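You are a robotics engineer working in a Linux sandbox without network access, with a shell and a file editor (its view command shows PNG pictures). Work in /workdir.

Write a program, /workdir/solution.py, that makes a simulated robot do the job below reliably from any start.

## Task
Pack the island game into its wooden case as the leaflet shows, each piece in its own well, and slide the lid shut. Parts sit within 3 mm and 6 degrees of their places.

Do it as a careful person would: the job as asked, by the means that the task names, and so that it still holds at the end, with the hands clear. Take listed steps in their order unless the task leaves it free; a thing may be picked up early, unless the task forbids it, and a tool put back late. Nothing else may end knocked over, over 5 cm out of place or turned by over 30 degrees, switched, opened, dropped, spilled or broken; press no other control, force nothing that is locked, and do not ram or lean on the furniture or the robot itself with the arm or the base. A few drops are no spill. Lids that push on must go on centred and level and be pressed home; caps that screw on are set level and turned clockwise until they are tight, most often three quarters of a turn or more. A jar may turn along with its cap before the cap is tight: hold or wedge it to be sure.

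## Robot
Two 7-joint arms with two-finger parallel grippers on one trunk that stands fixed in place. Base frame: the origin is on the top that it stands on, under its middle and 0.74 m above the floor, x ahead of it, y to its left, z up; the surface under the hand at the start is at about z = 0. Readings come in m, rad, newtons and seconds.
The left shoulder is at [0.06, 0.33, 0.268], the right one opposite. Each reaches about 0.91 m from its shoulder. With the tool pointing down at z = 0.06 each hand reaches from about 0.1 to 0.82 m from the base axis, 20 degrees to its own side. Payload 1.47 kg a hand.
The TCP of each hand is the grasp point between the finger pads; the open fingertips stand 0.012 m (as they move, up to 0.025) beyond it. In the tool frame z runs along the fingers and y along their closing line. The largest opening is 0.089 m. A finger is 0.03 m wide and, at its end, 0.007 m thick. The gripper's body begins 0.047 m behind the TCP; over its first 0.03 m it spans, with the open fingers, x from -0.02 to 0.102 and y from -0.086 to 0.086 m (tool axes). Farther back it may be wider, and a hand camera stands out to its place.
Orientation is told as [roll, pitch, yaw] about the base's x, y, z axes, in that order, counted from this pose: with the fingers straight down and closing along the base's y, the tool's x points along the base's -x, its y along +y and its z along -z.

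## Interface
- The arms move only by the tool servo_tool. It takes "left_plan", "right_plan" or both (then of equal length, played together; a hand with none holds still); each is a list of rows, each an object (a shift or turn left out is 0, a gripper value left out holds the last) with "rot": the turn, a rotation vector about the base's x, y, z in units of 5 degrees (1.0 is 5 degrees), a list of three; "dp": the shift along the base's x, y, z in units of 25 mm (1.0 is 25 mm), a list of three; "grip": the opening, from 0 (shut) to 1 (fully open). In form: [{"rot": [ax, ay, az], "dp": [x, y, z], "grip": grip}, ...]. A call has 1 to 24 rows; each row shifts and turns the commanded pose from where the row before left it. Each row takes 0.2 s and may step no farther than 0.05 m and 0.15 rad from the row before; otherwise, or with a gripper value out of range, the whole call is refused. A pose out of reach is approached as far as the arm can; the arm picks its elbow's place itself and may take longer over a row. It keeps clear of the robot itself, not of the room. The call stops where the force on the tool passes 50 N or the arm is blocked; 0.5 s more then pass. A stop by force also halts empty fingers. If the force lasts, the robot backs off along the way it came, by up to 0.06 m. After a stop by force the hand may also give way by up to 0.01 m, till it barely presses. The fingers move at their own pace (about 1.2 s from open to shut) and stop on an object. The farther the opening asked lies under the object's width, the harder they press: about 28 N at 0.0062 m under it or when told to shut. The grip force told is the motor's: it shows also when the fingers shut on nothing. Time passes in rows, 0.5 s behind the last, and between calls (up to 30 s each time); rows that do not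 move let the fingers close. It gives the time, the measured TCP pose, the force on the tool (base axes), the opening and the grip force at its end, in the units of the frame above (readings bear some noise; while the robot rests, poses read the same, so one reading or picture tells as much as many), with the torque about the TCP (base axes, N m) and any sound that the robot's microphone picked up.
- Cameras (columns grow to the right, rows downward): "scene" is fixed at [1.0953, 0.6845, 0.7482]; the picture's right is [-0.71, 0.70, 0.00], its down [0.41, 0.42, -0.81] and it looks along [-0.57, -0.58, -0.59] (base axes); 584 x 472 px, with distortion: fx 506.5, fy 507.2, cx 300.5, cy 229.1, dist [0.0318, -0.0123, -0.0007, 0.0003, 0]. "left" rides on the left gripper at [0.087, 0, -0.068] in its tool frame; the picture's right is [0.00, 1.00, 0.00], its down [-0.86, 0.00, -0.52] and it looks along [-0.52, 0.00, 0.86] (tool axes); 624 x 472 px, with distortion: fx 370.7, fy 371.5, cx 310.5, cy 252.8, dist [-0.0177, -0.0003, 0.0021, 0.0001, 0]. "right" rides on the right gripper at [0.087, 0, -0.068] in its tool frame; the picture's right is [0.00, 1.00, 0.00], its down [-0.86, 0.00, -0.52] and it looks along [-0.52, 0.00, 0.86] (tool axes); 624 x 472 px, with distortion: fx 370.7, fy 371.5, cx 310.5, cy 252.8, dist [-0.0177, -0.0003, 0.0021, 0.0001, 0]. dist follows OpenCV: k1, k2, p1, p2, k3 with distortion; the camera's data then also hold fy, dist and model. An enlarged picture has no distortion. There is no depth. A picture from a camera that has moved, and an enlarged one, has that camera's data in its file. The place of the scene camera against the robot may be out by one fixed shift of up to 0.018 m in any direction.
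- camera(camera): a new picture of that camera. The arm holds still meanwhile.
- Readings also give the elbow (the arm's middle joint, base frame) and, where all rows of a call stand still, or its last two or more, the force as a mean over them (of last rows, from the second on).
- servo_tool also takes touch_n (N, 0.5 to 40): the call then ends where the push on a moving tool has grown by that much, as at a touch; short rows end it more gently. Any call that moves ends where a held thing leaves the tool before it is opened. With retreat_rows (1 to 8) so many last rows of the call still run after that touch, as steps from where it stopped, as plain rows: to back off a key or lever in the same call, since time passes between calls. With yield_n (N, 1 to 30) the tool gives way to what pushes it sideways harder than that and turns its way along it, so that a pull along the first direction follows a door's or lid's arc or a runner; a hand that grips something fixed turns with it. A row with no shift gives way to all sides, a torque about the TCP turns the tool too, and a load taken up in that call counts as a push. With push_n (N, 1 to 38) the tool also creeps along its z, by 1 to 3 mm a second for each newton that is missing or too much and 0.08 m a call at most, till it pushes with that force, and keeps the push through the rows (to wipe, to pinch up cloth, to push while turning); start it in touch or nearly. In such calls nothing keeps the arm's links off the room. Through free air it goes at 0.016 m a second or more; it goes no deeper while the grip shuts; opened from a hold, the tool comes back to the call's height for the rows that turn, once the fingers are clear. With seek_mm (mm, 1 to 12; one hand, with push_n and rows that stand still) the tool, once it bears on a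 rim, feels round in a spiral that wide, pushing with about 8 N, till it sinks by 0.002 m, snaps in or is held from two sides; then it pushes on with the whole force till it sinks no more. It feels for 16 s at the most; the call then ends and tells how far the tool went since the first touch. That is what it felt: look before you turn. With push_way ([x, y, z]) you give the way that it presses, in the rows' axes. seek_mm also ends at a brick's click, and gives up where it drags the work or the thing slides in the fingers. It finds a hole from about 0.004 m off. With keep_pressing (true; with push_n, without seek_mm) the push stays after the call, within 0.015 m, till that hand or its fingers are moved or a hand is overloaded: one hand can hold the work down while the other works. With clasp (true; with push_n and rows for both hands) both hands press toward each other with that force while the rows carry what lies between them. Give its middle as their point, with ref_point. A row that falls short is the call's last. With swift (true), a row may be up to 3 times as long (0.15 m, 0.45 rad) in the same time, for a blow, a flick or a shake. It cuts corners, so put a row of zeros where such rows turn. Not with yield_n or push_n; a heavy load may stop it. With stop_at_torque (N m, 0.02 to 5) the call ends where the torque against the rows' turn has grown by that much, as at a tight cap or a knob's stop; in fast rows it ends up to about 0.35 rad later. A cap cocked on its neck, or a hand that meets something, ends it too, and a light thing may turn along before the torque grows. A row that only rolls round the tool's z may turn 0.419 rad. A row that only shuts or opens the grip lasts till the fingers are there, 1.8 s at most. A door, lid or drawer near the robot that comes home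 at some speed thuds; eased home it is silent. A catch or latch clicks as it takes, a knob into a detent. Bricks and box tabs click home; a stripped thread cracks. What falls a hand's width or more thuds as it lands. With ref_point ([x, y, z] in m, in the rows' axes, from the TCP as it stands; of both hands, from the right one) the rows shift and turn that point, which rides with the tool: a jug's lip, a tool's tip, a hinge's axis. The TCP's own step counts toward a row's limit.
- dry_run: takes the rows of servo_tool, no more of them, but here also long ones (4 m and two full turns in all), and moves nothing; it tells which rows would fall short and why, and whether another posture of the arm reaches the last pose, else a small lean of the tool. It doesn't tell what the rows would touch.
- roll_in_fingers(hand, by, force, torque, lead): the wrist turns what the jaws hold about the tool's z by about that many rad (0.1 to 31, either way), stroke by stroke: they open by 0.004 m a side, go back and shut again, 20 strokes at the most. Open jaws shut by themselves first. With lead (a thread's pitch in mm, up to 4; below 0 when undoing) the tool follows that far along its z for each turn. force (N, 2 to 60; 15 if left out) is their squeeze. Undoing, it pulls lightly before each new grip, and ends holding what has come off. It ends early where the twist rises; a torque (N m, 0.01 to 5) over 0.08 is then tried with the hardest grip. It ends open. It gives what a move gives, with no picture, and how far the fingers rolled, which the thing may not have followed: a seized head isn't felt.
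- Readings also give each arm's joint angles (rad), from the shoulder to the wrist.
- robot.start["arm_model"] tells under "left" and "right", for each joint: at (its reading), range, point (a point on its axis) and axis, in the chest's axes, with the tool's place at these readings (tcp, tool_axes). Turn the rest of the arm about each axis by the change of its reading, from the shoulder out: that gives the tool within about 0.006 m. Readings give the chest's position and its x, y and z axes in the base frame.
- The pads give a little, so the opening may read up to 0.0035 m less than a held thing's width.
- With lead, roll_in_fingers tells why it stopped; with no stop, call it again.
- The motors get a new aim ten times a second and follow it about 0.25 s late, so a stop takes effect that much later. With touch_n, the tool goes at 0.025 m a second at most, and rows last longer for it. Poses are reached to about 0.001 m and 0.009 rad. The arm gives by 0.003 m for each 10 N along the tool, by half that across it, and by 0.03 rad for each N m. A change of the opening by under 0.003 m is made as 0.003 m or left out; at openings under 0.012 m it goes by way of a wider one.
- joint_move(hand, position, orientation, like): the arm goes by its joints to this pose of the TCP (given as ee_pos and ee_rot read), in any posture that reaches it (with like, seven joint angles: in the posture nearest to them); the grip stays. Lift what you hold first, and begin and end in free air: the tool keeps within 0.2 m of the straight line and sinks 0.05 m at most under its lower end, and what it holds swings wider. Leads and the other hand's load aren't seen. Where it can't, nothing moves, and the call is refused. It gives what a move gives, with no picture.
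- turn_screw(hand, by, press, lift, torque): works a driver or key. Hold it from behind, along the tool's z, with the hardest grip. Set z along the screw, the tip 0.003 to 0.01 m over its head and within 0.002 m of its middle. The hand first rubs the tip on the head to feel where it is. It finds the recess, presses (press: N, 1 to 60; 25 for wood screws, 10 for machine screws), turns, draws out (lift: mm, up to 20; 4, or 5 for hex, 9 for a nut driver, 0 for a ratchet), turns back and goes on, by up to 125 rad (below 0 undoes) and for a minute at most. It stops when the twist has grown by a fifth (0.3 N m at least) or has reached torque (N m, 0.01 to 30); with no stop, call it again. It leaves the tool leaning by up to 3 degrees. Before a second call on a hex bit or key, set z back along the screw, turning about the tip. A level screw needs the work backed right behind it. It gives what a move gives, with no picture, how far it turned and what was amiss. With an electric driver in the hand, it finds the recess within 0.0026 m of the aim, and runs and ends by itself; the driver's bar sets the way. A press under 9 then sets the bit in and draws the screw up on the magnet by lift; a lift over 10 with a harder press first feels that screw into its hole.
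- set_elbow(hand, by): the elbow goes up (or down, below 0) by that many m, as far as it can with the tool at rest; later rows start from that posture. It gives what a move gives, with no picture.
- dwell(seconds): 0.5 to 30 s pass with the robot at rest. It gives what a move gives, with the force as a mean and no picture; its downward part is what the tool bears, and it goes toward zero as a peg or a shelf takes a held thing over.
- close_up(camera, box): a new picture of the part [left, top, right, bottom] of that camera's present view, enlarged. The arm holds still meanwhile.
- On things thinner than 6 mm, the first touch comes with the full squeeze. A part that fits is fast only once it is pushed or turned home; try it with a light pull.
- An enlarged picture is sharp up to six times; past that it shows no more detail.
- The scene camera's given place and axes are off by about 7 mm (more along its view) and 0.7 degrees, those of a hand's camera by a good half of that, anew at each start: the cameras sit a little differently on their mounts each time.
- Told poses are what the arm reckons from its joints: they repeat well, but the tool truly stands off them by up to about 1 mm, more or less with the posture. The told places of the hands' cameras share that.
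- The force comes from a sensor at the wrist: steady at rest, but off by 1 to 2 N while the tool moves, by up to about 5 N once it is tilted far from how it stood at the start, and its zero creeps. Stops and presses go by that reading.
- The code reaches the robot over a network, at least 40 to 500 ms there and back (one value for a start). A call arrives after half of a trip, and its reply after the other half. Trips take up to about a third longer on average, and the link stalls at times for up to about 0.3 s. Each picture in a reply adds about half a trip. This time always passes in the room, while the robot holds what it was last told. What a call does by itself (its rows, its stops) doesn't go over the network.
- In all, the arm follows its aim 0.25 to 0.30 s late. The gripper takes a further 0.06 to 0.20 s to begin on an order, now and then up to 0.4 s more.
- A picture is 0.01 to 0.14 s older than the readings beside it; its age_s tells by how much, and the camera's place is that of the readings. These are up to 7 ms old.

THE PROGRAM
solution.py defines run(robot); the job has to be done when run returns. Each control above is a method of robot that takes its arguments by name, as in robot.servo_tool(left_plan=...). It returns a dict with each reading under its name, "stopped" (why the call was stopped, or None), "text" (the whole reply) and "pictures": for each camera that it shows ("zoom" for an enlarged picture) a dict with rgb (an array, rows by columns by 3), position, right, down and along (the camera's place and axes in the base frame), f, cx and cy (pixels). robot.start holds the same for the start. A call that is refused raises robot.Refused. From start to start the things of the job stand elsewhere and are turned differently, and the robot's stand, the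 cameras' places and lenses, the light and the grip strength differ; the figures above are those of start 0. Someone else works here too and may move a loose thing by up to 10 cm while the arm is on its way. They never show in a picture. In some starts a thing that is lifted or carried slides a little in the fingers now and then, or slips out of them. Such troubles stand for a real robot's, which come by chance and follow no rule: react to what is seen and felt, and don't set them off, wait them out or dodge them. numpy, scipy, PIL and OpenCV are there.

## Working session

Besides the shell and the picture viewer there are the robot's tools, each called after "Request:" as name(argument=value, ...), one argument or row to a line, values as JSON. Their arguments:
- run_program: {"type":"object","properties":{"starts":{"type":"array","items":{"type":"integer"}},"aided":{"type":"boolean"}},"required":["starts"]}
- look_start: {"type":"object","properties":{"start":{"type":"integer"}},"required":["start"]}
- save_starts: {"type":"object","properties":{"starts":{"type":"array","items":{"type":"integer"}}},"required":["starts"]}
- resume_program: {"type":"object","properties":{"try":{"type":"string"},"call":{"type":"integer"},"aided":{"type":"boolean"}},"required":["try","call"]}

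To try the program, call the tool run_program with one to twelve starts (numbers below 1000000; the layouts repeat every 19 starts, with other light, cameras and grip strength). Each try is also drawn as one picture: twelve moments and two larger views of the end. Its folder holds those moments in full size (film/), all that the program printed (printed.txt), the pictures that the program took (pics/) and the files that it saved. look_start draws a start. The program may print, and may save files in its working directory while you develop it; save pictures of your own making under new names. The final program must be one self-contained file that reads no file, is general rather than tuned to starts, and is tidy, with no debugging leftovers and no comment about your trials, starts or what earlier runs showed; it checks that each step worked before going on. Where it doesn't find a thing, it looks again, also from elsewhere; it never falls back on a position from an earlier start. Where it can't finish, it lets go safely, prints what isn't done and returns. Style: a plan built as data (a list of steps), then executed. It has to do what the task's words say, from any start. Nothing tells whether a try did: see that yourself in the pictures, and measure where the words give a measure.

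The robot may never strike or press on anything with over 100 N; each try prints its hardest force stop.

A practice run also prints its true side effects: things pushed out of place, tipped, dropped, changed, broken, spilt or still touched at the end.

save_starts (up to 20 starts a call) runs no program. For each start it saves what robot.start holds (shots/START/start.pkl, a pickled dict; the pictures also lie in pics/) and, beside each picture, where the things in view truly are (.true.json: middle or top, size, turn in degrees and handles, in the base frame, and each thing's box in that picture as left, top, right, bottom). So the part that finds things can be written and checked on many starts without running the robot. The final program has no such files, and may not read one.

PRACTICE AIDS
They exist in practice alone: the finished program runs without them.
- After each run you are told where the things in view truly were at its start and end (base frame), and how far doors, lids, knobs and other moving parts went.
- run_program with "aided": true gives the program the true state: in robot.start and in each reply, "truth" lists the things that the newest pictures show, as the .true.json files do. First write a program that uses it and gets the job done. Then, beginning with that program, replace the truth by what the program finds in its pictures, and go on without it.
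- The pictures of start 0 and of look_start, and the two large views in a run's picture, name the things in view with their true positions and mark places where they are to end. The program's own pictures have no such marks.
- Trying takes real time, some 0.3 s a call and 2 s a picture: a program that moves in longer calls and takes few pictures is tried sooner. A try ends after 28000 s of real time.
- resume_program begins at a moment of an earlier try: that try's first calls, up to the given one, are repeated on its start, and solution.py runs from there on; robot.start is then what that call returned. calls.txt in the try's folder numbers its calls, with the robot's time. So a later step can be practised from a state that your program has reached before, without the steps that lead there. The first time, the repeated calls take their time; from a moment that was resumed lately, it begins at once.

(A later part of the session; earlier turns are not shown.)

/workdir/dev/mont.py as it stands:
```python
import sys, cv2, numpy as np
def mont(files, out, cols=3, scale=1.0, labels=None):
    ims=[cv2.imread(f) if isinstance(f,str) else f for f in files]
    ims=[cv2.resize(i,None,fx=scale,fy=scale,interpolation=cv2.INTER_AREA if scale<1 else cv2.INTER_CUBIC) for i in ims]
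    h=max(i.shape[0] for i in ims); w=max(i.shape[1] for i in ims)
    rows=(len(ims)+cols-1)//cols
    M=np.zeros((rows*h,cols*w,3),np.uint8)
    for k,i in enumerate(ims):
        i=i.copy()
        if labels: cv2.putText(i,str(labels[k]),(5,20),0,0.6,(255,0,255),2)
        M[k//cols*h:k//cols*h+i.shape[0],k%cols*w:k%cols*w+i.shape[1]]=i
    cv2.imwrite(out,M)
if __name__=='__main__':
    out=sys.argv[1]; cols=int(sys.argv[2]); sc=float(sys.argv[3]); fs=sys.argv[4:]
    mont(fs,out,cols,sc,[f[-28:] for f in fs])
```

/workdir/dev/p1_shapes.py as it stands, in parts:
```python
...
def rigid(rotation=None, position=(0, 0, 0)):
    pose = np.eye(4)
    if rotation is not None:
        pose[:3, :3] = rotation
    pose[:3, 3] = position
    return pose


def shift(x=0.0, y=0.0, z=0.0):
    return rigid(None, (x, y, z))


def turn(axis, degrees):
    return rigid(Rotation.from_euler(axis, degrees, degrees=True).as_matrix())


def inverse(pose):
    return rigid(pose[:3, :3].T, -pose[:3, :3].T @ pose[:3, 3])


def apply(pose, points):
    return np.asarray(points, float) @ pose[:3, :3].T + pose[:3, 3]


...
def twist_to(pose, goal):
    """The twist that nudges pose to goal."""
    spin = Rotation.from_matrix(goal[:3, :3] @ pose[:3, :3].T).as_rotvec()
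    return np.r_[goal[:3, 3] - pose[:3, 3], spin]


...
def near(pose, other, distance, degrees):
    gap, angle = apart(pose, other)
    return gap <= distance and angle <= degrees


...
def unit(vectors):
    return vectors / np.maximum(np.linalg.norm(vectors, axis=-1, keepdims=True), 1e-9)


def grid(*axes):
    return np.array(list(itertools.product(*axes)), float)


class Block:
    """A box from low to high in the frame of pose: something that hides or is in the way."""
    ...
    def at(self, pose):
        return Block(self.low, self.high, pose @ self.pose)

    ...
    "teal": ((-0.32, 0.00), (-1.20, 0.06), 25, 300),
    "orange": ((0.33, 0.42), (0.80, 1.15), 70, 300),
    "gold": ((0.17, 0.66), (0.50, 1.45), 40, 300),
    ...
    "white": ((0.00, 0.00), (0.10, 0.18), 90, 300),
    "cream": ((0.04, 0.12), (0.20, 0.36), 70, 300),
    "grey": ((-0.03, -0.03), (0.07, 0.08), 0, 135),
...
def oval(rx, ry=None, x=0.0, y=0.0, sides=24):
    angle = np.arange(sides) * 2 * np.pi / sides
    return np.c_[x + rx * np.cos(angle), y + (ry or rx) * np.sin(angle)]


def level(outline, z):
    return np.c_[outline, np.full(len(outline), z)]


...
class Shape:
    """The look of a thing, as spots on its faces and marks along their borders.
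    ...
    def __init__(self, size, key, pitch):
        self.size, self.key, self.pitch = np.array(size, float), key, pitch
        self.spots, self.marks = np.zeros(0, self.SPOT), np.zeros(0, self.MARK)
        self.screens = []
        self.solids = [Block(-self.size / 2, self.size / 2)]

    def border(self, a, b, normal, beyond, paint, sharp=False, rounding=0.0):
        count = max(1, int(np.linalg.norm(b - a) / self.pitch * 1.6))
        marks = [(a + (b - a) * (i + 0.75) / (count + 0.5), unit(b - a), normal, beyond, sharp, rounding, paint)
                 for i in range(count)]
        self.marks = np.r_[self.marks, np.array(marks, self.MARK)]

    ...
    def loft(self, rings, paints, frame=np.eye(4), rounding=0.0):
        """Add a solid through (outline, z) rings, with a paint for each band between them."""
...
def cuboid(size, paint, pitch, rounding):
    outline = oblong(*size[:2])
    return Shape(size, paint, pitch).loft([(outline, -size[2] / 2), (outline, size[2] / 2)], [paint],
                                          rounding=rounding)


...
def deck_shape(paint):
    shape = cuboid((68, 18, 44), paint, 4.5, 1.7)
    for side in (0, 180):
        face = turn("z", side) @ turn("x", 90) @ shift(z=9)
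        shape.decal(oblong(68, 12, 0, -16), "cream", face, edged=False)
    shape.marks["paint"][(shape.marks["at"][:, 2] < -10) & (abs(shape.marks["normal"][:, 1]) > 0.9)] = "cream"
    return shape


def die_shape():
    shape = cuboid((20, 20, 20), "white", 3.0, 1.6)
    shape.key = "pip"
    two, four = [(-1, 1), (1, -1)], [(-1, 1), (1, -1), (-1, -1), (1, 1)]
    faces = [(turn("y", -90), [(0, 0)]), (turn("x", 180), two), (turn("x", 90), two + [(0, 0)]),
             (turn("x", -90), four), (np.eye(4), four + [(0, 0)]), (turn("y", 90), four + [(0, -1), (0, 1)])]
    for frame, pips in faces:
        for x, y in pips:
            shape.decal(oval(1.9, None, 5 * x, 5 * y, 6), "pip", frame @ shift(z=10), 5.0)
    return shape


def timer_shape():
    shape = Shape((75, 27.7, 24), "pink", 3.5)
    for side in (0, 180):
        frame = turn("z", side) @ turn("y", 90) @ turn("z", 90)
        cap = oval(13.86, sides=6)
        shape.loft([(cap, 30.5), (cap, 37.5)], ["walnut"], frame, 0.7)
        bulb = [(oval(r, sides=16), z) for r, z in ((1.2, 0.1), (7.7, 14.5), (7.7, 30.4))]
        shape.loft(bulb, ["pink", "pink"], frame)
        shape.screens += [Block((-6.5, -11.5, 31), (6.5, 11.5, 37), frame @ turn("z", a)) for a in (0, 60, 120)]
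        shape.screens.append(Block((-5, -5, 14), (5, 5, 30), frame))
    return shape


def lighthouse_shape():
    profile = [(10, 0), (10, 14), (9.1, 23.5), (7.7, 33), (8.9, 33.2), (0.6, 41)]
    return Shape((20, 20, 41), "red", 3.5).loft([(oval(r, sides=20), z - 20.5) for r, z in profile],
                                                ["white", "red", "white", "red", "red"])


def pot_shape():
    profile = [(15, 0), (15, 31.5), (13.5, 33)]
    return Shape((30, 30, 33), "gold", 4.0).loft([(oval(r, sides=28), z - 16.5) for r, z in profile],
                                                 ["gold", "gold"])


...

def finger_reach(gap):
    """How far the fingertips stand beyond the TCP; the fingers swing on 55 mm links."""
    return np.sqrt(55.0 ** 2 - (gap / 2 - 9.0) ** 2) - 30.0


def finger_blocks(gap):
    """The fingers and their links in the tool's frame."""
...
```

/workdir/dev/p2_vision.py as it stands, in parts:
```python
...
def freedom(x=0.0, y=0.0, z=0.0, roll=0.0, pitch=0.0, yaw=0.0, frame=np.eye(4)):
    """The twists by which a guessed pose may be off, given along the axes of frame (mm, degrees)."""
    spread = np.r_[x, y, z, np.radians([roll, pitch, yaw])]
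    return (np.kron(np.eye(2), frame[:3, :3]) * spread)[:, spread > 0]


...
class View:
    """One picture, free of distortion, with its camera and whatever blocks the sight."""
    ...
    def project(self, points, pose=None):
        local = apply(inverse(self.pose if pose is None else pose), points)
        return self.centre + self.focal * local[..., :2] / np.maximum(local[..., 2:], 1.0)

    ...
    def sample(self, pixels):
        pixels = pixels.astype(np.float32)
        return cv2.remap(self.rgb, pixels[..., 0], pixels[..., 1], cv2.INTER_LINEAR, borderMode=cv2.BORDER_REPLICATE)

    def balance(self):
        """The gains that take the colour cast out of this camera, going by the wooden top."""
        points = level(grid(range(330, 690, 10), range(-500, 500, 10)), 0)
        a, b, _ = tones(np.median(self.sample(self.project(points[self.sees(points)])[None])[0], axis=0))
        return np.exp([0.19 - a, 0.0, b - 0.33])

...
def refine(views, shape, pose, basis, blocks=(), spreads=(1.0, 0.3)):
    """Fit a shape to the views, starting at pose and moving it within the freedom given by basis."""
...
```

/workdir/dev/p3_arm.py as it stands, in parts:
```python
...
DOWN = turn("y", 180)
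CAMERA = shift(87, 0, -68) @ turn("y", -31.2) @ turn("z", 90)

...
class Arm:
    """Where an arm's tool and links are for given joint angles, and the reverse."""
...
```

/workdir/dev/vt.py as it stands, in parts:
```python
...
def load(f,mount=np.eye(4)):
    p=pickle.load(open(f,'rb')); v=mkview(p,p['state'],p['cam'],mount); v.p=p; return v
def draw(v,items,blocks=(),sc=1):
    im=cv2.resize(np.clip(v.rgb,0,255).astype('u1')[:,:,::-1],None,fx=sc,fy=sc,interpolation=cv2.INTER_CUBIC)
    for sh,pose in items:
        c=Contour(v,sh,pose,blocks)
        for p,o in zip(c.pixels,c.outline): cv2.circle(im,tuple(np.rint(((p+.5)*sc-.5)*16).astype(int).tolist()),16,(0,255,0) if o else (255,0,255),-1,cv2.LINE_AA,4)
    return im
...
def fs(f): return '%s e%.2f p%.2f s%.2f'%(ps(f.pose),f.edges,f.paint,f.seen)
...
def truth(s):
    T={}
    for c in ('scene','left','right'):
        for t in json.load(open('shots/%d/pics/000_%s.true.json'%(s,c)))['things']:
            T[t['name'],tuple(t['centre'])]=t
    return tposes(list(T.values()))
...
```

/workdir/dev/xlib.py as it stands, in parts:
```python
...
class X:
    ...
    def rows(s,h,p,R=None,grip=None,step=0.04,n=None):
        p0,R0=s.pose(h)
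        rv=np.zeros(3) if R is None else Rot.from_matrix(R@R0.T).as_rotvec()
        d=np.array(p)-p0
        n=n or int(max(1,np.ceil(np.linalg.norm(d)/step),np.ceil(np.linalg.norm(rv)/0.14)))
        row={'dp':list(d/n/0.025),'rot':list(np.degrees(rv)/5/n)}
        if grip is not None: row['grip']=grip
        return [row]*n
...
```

View /workdir/dev/m.png

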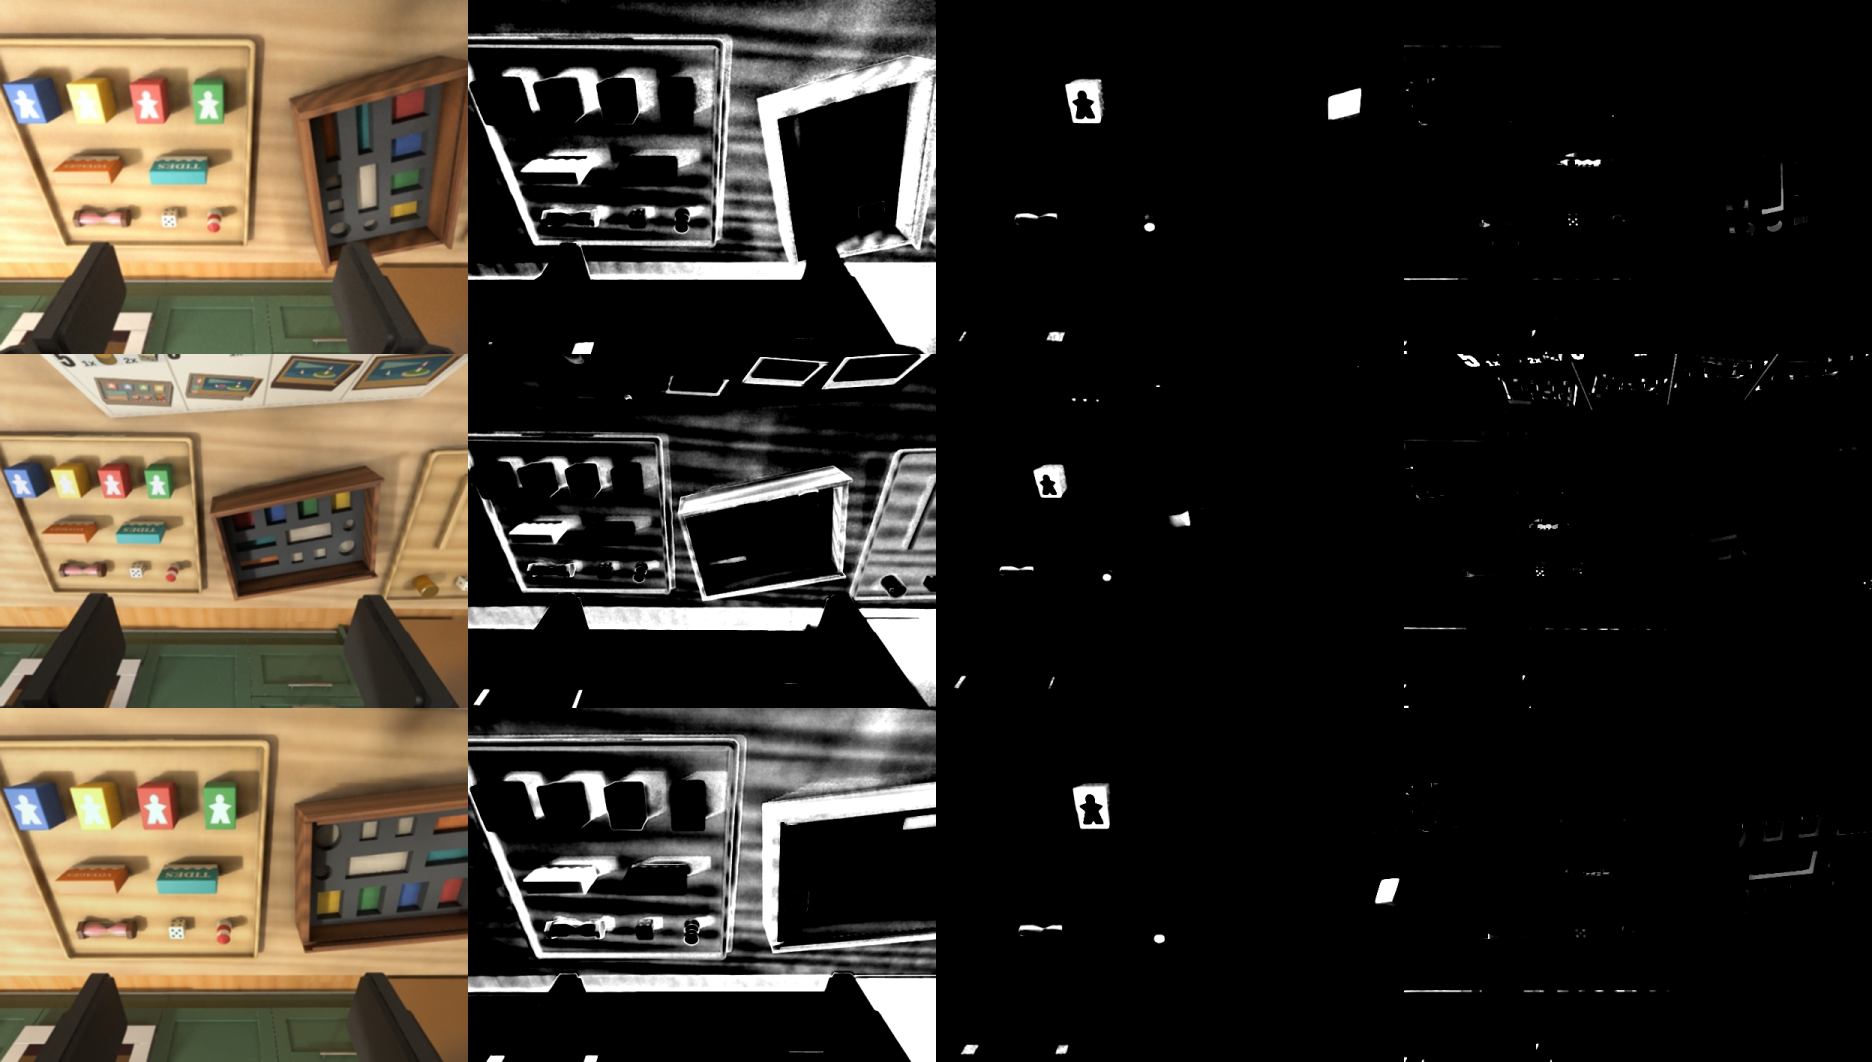

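```bash
cd /workdir && python3 - <<'EOF'
f='dev/p1_shapes.py'; s=open(f).read()
s=s.replace('"orange": ((0.33, 0.42),','"orange": ((0.46, 0.58),')
s=s.replace('''        self.solids = [Block(-self.size / 2, self.size / 2)]

    def border''','''        self.solids = [Block(-self.size / 2, self.size / 2)]
        self.twins = [np.eye(4)]        # turns that change nothing
        self.doubles = [np.eye(4)]      # turns that change only the print
        self.attitudes = [np.eye(4)]    # the ways it can lie, upright first
        self.pinches = []               # (yaw of the fingers' closing line from y, width)

    def border''')
s=s.replace('''    return Shape(size, paint, pitch).loft([(outline, -size[2] / 2), (outline, size[2] / 2)], [paint],
                                          rounding=rounding)
''','''    shape = Shape(size, paint, pitch)
    shape.doubles += [turn(axis, 180) for axis in "zxy"]
    shape.attitudes += [turn("x", 90), turn("y", 90), turn("x", 180), turn("x", -90), turn("y", -90)]
    shape.pinches = [(0, size[1]), (90, size[0])]
    return shape.loft([(outline, -size[2] / 2), (outline, size[2] / 2)], [paint], rounding=rounding)
''')
s=s.replace('''paint, 4.5, 1.7)
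''','''paint, 4.5, 1.7)
    shape.twins.append(turn("z", 180))
''')
s=s.replace('''    shape.key = "pip"
''','''    shape.key = "pip"
    shape.doubles = [turn("z", yaw) @ attitude for attitude in shape.attitudes for yaw in range(0, 360, 90)]
''')
s=s.replace('''"pink", 3.5)
''','''"pink", 3.5)
    shape.twins = [turn("z", yaw) @ turn("x", roll) for yaw in (0, 180) for roll in range(0, 360, 60)]
    shape.attitudes.append(turn("y", 90))
    shape.pinches = [(90, 75)]
''')
s=s.replace('''def lighthouse_shape():
    profile = [(10, 0), (10, 14), (9.1, 23.5), (7.7, 33), (8.9, 33.2), (0.6, 41)]
    return Shape((20, 20, 41), "red", 3.5).loft([(oval(r, sides=20), z - 20.5) for r, z in profile],
                                                ["white", "red", "white", "red", "red"])


def pot_shape():
    profile = [(15, 0), (15, 31.5), (13.5, 33)]
    return Shape((30, 30, 33), "gold", 4.0).loft([(oval(r, sides=28), z - 16.5) for r, z in profile],
                                                 ["gold", "gold"])
''','''def turned_shape(profile, paints, pitch):
    """A round thing through (radius, height) rings."""
    width, height = 2 * profile[0][0], profile[-1][1]
    shape = Shape((width, width, height), paints[-1], pitch)
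    shape.twins = [turn("z", yaw) for yaw in range(0, 360, 15)]
    shape.attitudes.append(turn("x", 90))
    shape.pinches = [(0, width)]
    return shape.loft([(oval(radius), z - height / 2) for radius, z in profile], paints)


def lighthouse_shape():
    profile = [(10, 0), (10, 14), (9.1, 23.5), (7.7, 33), (8.9, 33.2), (0.6, 41)]
    return turned_shape(profile, ["chalk", "red", "chalk", "red", "red"], 3.5)


def pot_shape():
    shape = turned_shape([(15, 0), (15, 31.5), (13.5, 33)], ["gold", "gold"], 4.0)
    return shape
''')
s=s.replace('''    "cream": (''','''    "chalk": ((0.02, 0.04), (0.28, 0.30), 70, 300),
    "cream": (''')
s=s.replace('''def finger_reach(gap):''','''def finger_reach(gap):''')
s+='''

def hand_points(gap):
    """Points on the fingers, the gripper's body, its camera and the wrist, in the tool's frame."""
    tip, half = finger_reach(gap), gap / 2
    side = np.r_[grid(np.linspace(-16, 16, 7), (half, half + 7), tip - np.arange(0, 41, 5)),
                 grid((-9, 0, 9), [half + 13.3], tip - np.arange(7.5, 41, 4)),
                 grid((-15, 0, 15), [half + 16.5], tip - np.array([43, 47, 51])),
                 grid((-15, 15), [half / 2 + 40], [tip / 2 - 49])]
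    body = np.r_[grid((-38, 0, 38), np.linspace(-60, 60, 9), (-77, -110, -150)),
                 grid((-20, 20), np.linspace(-1, 1, 11) * (half / 2 + 64), [-47]),
                 grid((70, 86, 104), (-16, 0, 16), (-47, -85)), level(oval(55, sides=12), -190)]
    return np.r_[side, side * [1, -1, 1], body]


'''
open(f,'w').write(s.replace('\n\n\n\n','\n\n\n'))
EOF
cat > dev/p4_hand.py <<'EOF'


# --------------------------------------------------------------------- hands

OPEN = 89.0


class Trouble(Exception):
    """Something went wrong that another attempt may put right."""


class Hand:
    """One arm with its gripper and camera; readings is shared and always holds the robot's last reply."""

    def __init__(self, robot, name, readings):
        self.robot, self.name, self.readings = robot, name, readings
        self.arm = Arm(robot.start, name)
        self.side = np.sign(self.arm.shoulder[1])
        self.mount = np.eye(4)
        self.gains = View(robot.start["pictures"][name], blocks=self.fingers()).balance()
        self.load = None

    @property
    def pose(self):
        rotation = Rotation.from_euler("xyz", self.readings[self.name + "_ee_rot"]).as_matrix()
        return rigid(rotation, 1000 * np.array(self.readings[self.name + "_ee_pos"])) @ DOWN

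    @property
    def gap(self):
        return 1000 * self.readings[self.name + "_finger_gap"]

    @property
    def joints(self):
        return np.array(self.readings[self.name + "_joint angles"])

    def fingers(self):
        return [block.at(self.pose) for block in finger_blocks(self.gap)]

    def servo(self, rows, **options):
        """Play the rows; returns why they were cut short, if they were."""
        for first in range(0, len(rows), 24):
            self.readings.update(self.robot.servo_tool(**{self.name + "_plan": rows[first:first + 24]}, **options))
            if self.readings["stopped"]:
                break
        return self.readings["stopped"]

    def move(self, goal, step=25.0, **options):
        """Go straight to goal, by step a row."""
        twist = twist_to(self.pose, goal)
        count = int(max(np.linalg.norm(twist[:3]) / step, np.linalg.norm(twist[3:]) / 0.1)) + 1
        row = {"dp": (twist[:3] / count / 25).tolist(), "rot": (np.degrees(twist[3:]) / count / 5).tolist()}
        return self.servo([row] * count, **options)

    def settle(self, goal, point=(0, 0, 0), tolerance=0.4):
        """Correct the pose until a point that rides with the tool is over its goal."""
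        for _ in range(3):
            error = apply(goal, point) - apply(self.pose, point)
            if np.linalg.norm(error * [1, 1, 0.4]) > tolerance or not near(self.pose, goal, 3, 0.25):
                self.move(goal)

    def set_gap(self, gap):
        self.servo([{"grip": float(np.clip(gap / OPEN, 0, 1))}])

    def jump(self, goal, joints):
        """Go to goal by the joints, or in a straight line if the robot refuses that."""
        orientation = Rotation.from_matrix((goal @ DOWN)[:3, :3]).as_euler("xyz")
        try:
            self.readings.update(self.robot.joint_move(hand=self.name, position=(goal[:3, 3] / 1000).tolist(),
                                                       orientation=orientation.tolist(), like=joints.tolist()))
        except self.robot.Refused:
            if abs(joints - self.joints).max() < 0.8:
                self.move(goal)
        if not near(self.pose, goal, 6, 2):
            raise Trouble(f"the {self.name} hand did not get where it should")

    def view(self):
        picture = self.robot.camera(camera=self.name)["pictures"][self.name]
        return View(picture, self.mount, self.fingers(), self.gains)

    def close_up(self, view, points):
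        """An enlarged view of the part of the present view that holds the points."""
        pixels = view.project(points)
        half = np.clip((np.ptp(pixels, axis=0) / view.size).max() * 0.6, 0.1, 0.5) * view.size
        middle = np.clip((pixels.min(0) + pixels.max(0)) / 2, half, view.size - half)
        reply = self.robot.close_up(camera=self.name, box=np.r_[middle - half, middle + half].astype(int).tolist())
        return View(reply["pictures"]["zoom"], self.mount, self.fingers(), self.gains)


def gaze(point, distance, yaw, slant):
    """The tool's pose from which its camera looks at a point, slant degrees from straight down."""
    attitude = turn("z", yaw) @ turn("y", CAMERA_SLANT - slant) @ DOWN @ CAMERA
    return rigid(attitude[:3, :3], point) @ shift(z=-distance) @ inverse(CAMERA)


def tool_yaw(pose):
    return np.degrees(np.arctan2(-pose[0, 1], pose[1, 1]))
EOF
sed -i 's/^CAMERA = shift(87, 0, -68) @ turn("y", -31.2)/CAMERA_SLANT = 31.2\nCAMERA = shift(87, 0, -68) @ turn("y", -CAMERA_SLANT)/' dev/p3_arm.py; tail -30 dev/p1_shapes.py; sed -n 1,12p runs/005_start4/log.txt | cut -c1-300; grep -A2 seek runs/005_start4/log.txt | cut -c1-420 | head -12
```

```text
def finger_reach(gap):
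    """How far the fingertips stand beyond the TCP; the fingers swing on 55 mm links."""
    return np.sqrt(55.0 ** 2 - (gap / 2 - 9.0) ** 2) - 30.0


def finger_blocks(gap):
    """The fingers and their links in the tool's frame."""
    tip, half = finger_reach(gap), gap / 2
    return [Block((-width, half + inner, tip - top), (width, half + outer, tip - bottom), turn("z", side))
            for side in (0, 180)
            for width, inner, outer, bottom, top in ((16.8, 0.5, 7.5, -0.8, 41), (9, 5, 14, 7, 41),
                                                     (16, 3, 18, 39, 58), (16, 3, 48, 50, 90))]



def hand_points(gap):
    """Points on the fingers, the gripper's body, its camera and the wrist, in the tool's frame."""
    tip, half = finger_reach(gap), gap / 2
    side = np.r_[grid(np.linspace(-16, 16, 7), (half, half + 7), tip - np.arange(0, 41, 5)),
                 grid((-9, 0, 9), [half + 13.3], tip - np.arange(7.5, 41, 4)),
                 grid((-15, 0, 15), [half + 16.5], tip - np.array([43, 47, 51])),
                 grid((-15, 15), [half / 2 + 40], [tip / 2 - 49])]
    body = np.r_[grid((-38, 0, 38), np.linspace(-60, 60, 9), (-77, -110, -150)),
                 grid((-20, 20), np.linspace(-1, 1, 11) * (half / 2 + 64), [-47]),
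                 grid((70, 86, 104), (-16, 0, 16), (-47, -85)), level(oval(55, sides=12), -190)]
    return np.r_[side, side * [1, -1, 1], body]


4.7 left jm [0.5    0.2169 0.2388] [0.5003, 0.2174, 0.2385] [0.007, -1.03, -1.578] F [-0.4, -1.9, 2.6] T [0.49, -0.02, 0.02] gap 0.0888 0.0 []
     like [-0.193  0.062  0.     2.176  1.029  1.38   0.903] 0.0 got [-0.304, 0.061, 0.113, 2.176, 1.025, 1.374, 0.902] None
== red
8.6 right jm [ 0.43   -0.185   0.1115] [0.4302, -0.1854, 0.111] [-0.002, -0.004, 3.138] F [0.1, -0.3, 0.5] T [0.05, 0.03, 0.0] gap 0.0888 0.0 []
     like [ 0.374 -0.055  0.     2.471 -0.     0.725  0.374] 0.0 got [0.323, -0.052, 0.049, 2.47, 0.009, 0.726, 0.368] None
10.2 right grip 0.0460 [0.4303, -0.1853, 0.1111] [-0.002, -0.004, 3.14] F [0.2, -0.2, 0.4] T [0.03, 0.03, 0.01] gap 0.0456 0.0 []
STOP stopped in row 2 (right hand): the force on the tool changed by as much as was asked; the commanded pose now lies on the row's line, as far along as the tool got
13.3 right go [ 0.43   -0.185   0.0515] [0.4303, -0.1846, 0.0645] [-0.002, 0.005, -3.14] F [-0.2, 0.2, 1.5] T [0.04, -0.01, 0.01] gap 0.0461 0.1 []
14.5 right grip 0.0260 [0.4305, -0.1843, 0.066] [-0.004, 0.007, -3.14] F [-0.2, 0.0, 4.0] T [0.08, 0.06, 0.01] gap 0.0259 0.0 []
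15.6 right go [ 0.43   -0.185   0.1315] [0.4288, -0.1859, 0.1295] [0.004, -0.004, -3.14] F [-0.2, -0.2, 0.2] T [0.03, -0.02, -0.01] gap 0.0259 0.1 []
17.6 right jm [0.4439 0.0212 0.1325] [0.4443, 0.0205, 0.1319] [0.001, -0.002, 3.114] F [-0.2, 0.1, 0.2] T [-0.01, -0.02, 0.0] gap 0.0259 0.1 []
     like [ 0.741  0.275  0.     1.98  -0.     0.887  0.769] 0.0 got [0.731, 0.276, 0.01, 1.979, -0.003, 0.887, 0.771] None
45.5 right seek [0.445, 0.0726, 0.0537] [-0.002, -0.003, 3.11] F [0.1, -0.3, 1.0] T [0.03, 0.02, 0.01] gap 0.0317 13.7 []
 ['stopped in row 3 (right hand): it sank and bears again, or is held from two sides; the commanded pose is now the measured one']
47.0 right grip 0.0360 [0.445, 0.0727, 0.0537] [-0.002, -0.003, 3.11] F [0.3, -0.2, 0.5] T [0.04, 0.05, 0.01] gap 0.036 0.1 []
--
69.7 right seek [0.4453, 0.1256, 0.0538] [0.0, 0.0, 3.117] F [0.0, -0.5, 1.0] T [0.04, 0.02, 0.0] gap 0.0317 12.9 []
 ['stopped in row 3 (right hand): it sank and bears again, or is held from two sides; the commanded pose is now the measured one']
71.2 right grip 0.0360 [0.4454, 0.1257, 0.0537] [0.0, 0.0, 3.117] F [0.0, -0.3, 0.4] T [0.06, 0.01, 0.01] gap 0.036 0.0 []
--
104.4 right seek [0.4473, 0.0535, 0.0809] [-0.007, 0.016, 3.126] F [0.2, 0.1, 0.4] T [0.0, 0.04, 0.0] gap 0.0317 13.3 []
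 ['stopped in row 3 (right hand): it sank and bears again, or is held from two sides; the commanded pose is now the measured one']
105.4 right grip 0.0360 [0.4473, 0.0527, 0.0809] [-0.007, 0.017, 3.126] F [-0.1, -2.3, 1.0] T [0.0, 0.0, -0.01] gap 0.0355 0.0 []
--
```

```bash
cd /workdir && cat > dev/t13.py <<'EOF'
exec(open('dev/vt.py').read())
m=pickle.load(open('dev/m4r.pkl','rb')); P=truth(4)
v=load('runs/004_start4/a_pot.pkl'); sh=SHAPES['coin pot']; f=refine([v],sh,P['coin pot'],freedom(5,5,5),spreads=(1,.5,.2)); print(fs(f))
d=unit((v.eye-f.pose[:3,3])*[1,1,0]); z=np.arange(0,33.1,.5); c=v.sample(v.project(f.pose[:3,3]+15*d+(z[:,None]-16.5)*UP)[None])[0]; print([(a,int(b)) for a,b in zip(z.tolist(),c[:,0])])
ims=[draw(v,[(sh,f.pose)])]
for n,k in (('first die','a_die'),('first die','b_die'),('lighthouse','b_pawn'),('red box','a_box'),('sand timer','b_timer')):
    v=load('runs/004_start4/%s.pkl'%k,m); f=refine([v],SHAPES[n],P[n],freedom(3,3,yaw=3)); print(n,fs(f)); ims.append(draw(v,[(SHAPES[n],f.pose)]))
mont(ims,'dev/m.png',3,0.9)
EOF
python3 dev/t13.py
```

```text
[629.36 376.36  19.63] yaw 97.00 lean 0.0 e0.78 p0.99 s1.00
[(0.0, 66), (0.5, 110), (1.0, 176), (1.5, 178), (2.0, 179), (2.5, 179), (3.0, 181), (3.5, 179), (4.0, 178), (4.5, 178), (5.0, 177), (5.5, 179), (6.0, 178), (6.5, 178), (7.0, 177), (7.5, 177), (8.0, 177), (8.5, 175), (9.0, 176), (9.5, 173), (10.0, 173), (10.5, 174), (11.0, 173), (11.5, 173), (12.0, 173), (12.5, 172), (13.0, 171), (13.5, 172), (14.0, 169), (14.5, 169), (15.0, 170), (15.5, 168), (16.0, 166), (16.5, 166), (17.0, 166), (17.5, 166), (18.0, 166), (18.5, 167), (19.0, 166), (19.5, 163), (20.0, 162), (20.5, 162), (21.0, 162), (21.5, 159), (22.0, 163), (22.5, 161), (23.0, 158), (23.5, 101), (24.0, 77), (24.5, 145), (25.0, 159), (25.5,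 158), (26.0, 158), (26.5, 158), (27.0, 157), (27.5, 158), (28.0, 157), (28.5, 155), (29.0, 157), (29.5, 156), (30.0, 156), (30.5, 157), (31.0, 156), (31.5, 157), (32.0, 170), (32.5, 169), (33.0, 170)]
first die [ 601.29 -185.41   15.  ] yaw 89.68 lean 0.0 e0.78 p0.77 s1.00
first die [ 600.62 -184.83   15.  ] yaw 89.61 lean 0.0 e0.70 p0.61 s1.00
lighthouse [ 601.25 -119.59   26.  ] yaw 88.96 lean 0.0 e0.50 p0.72 s1.00
red box [ 432.45 -184.35   23.  ] yaw 89.48 lean 0.0 e0.85 p0.91 s1.00
sand timer [ 600.08 -282.53   17.  ] yaw 89.63 lean 0.0 e0.48 p0.81 s1.00
```

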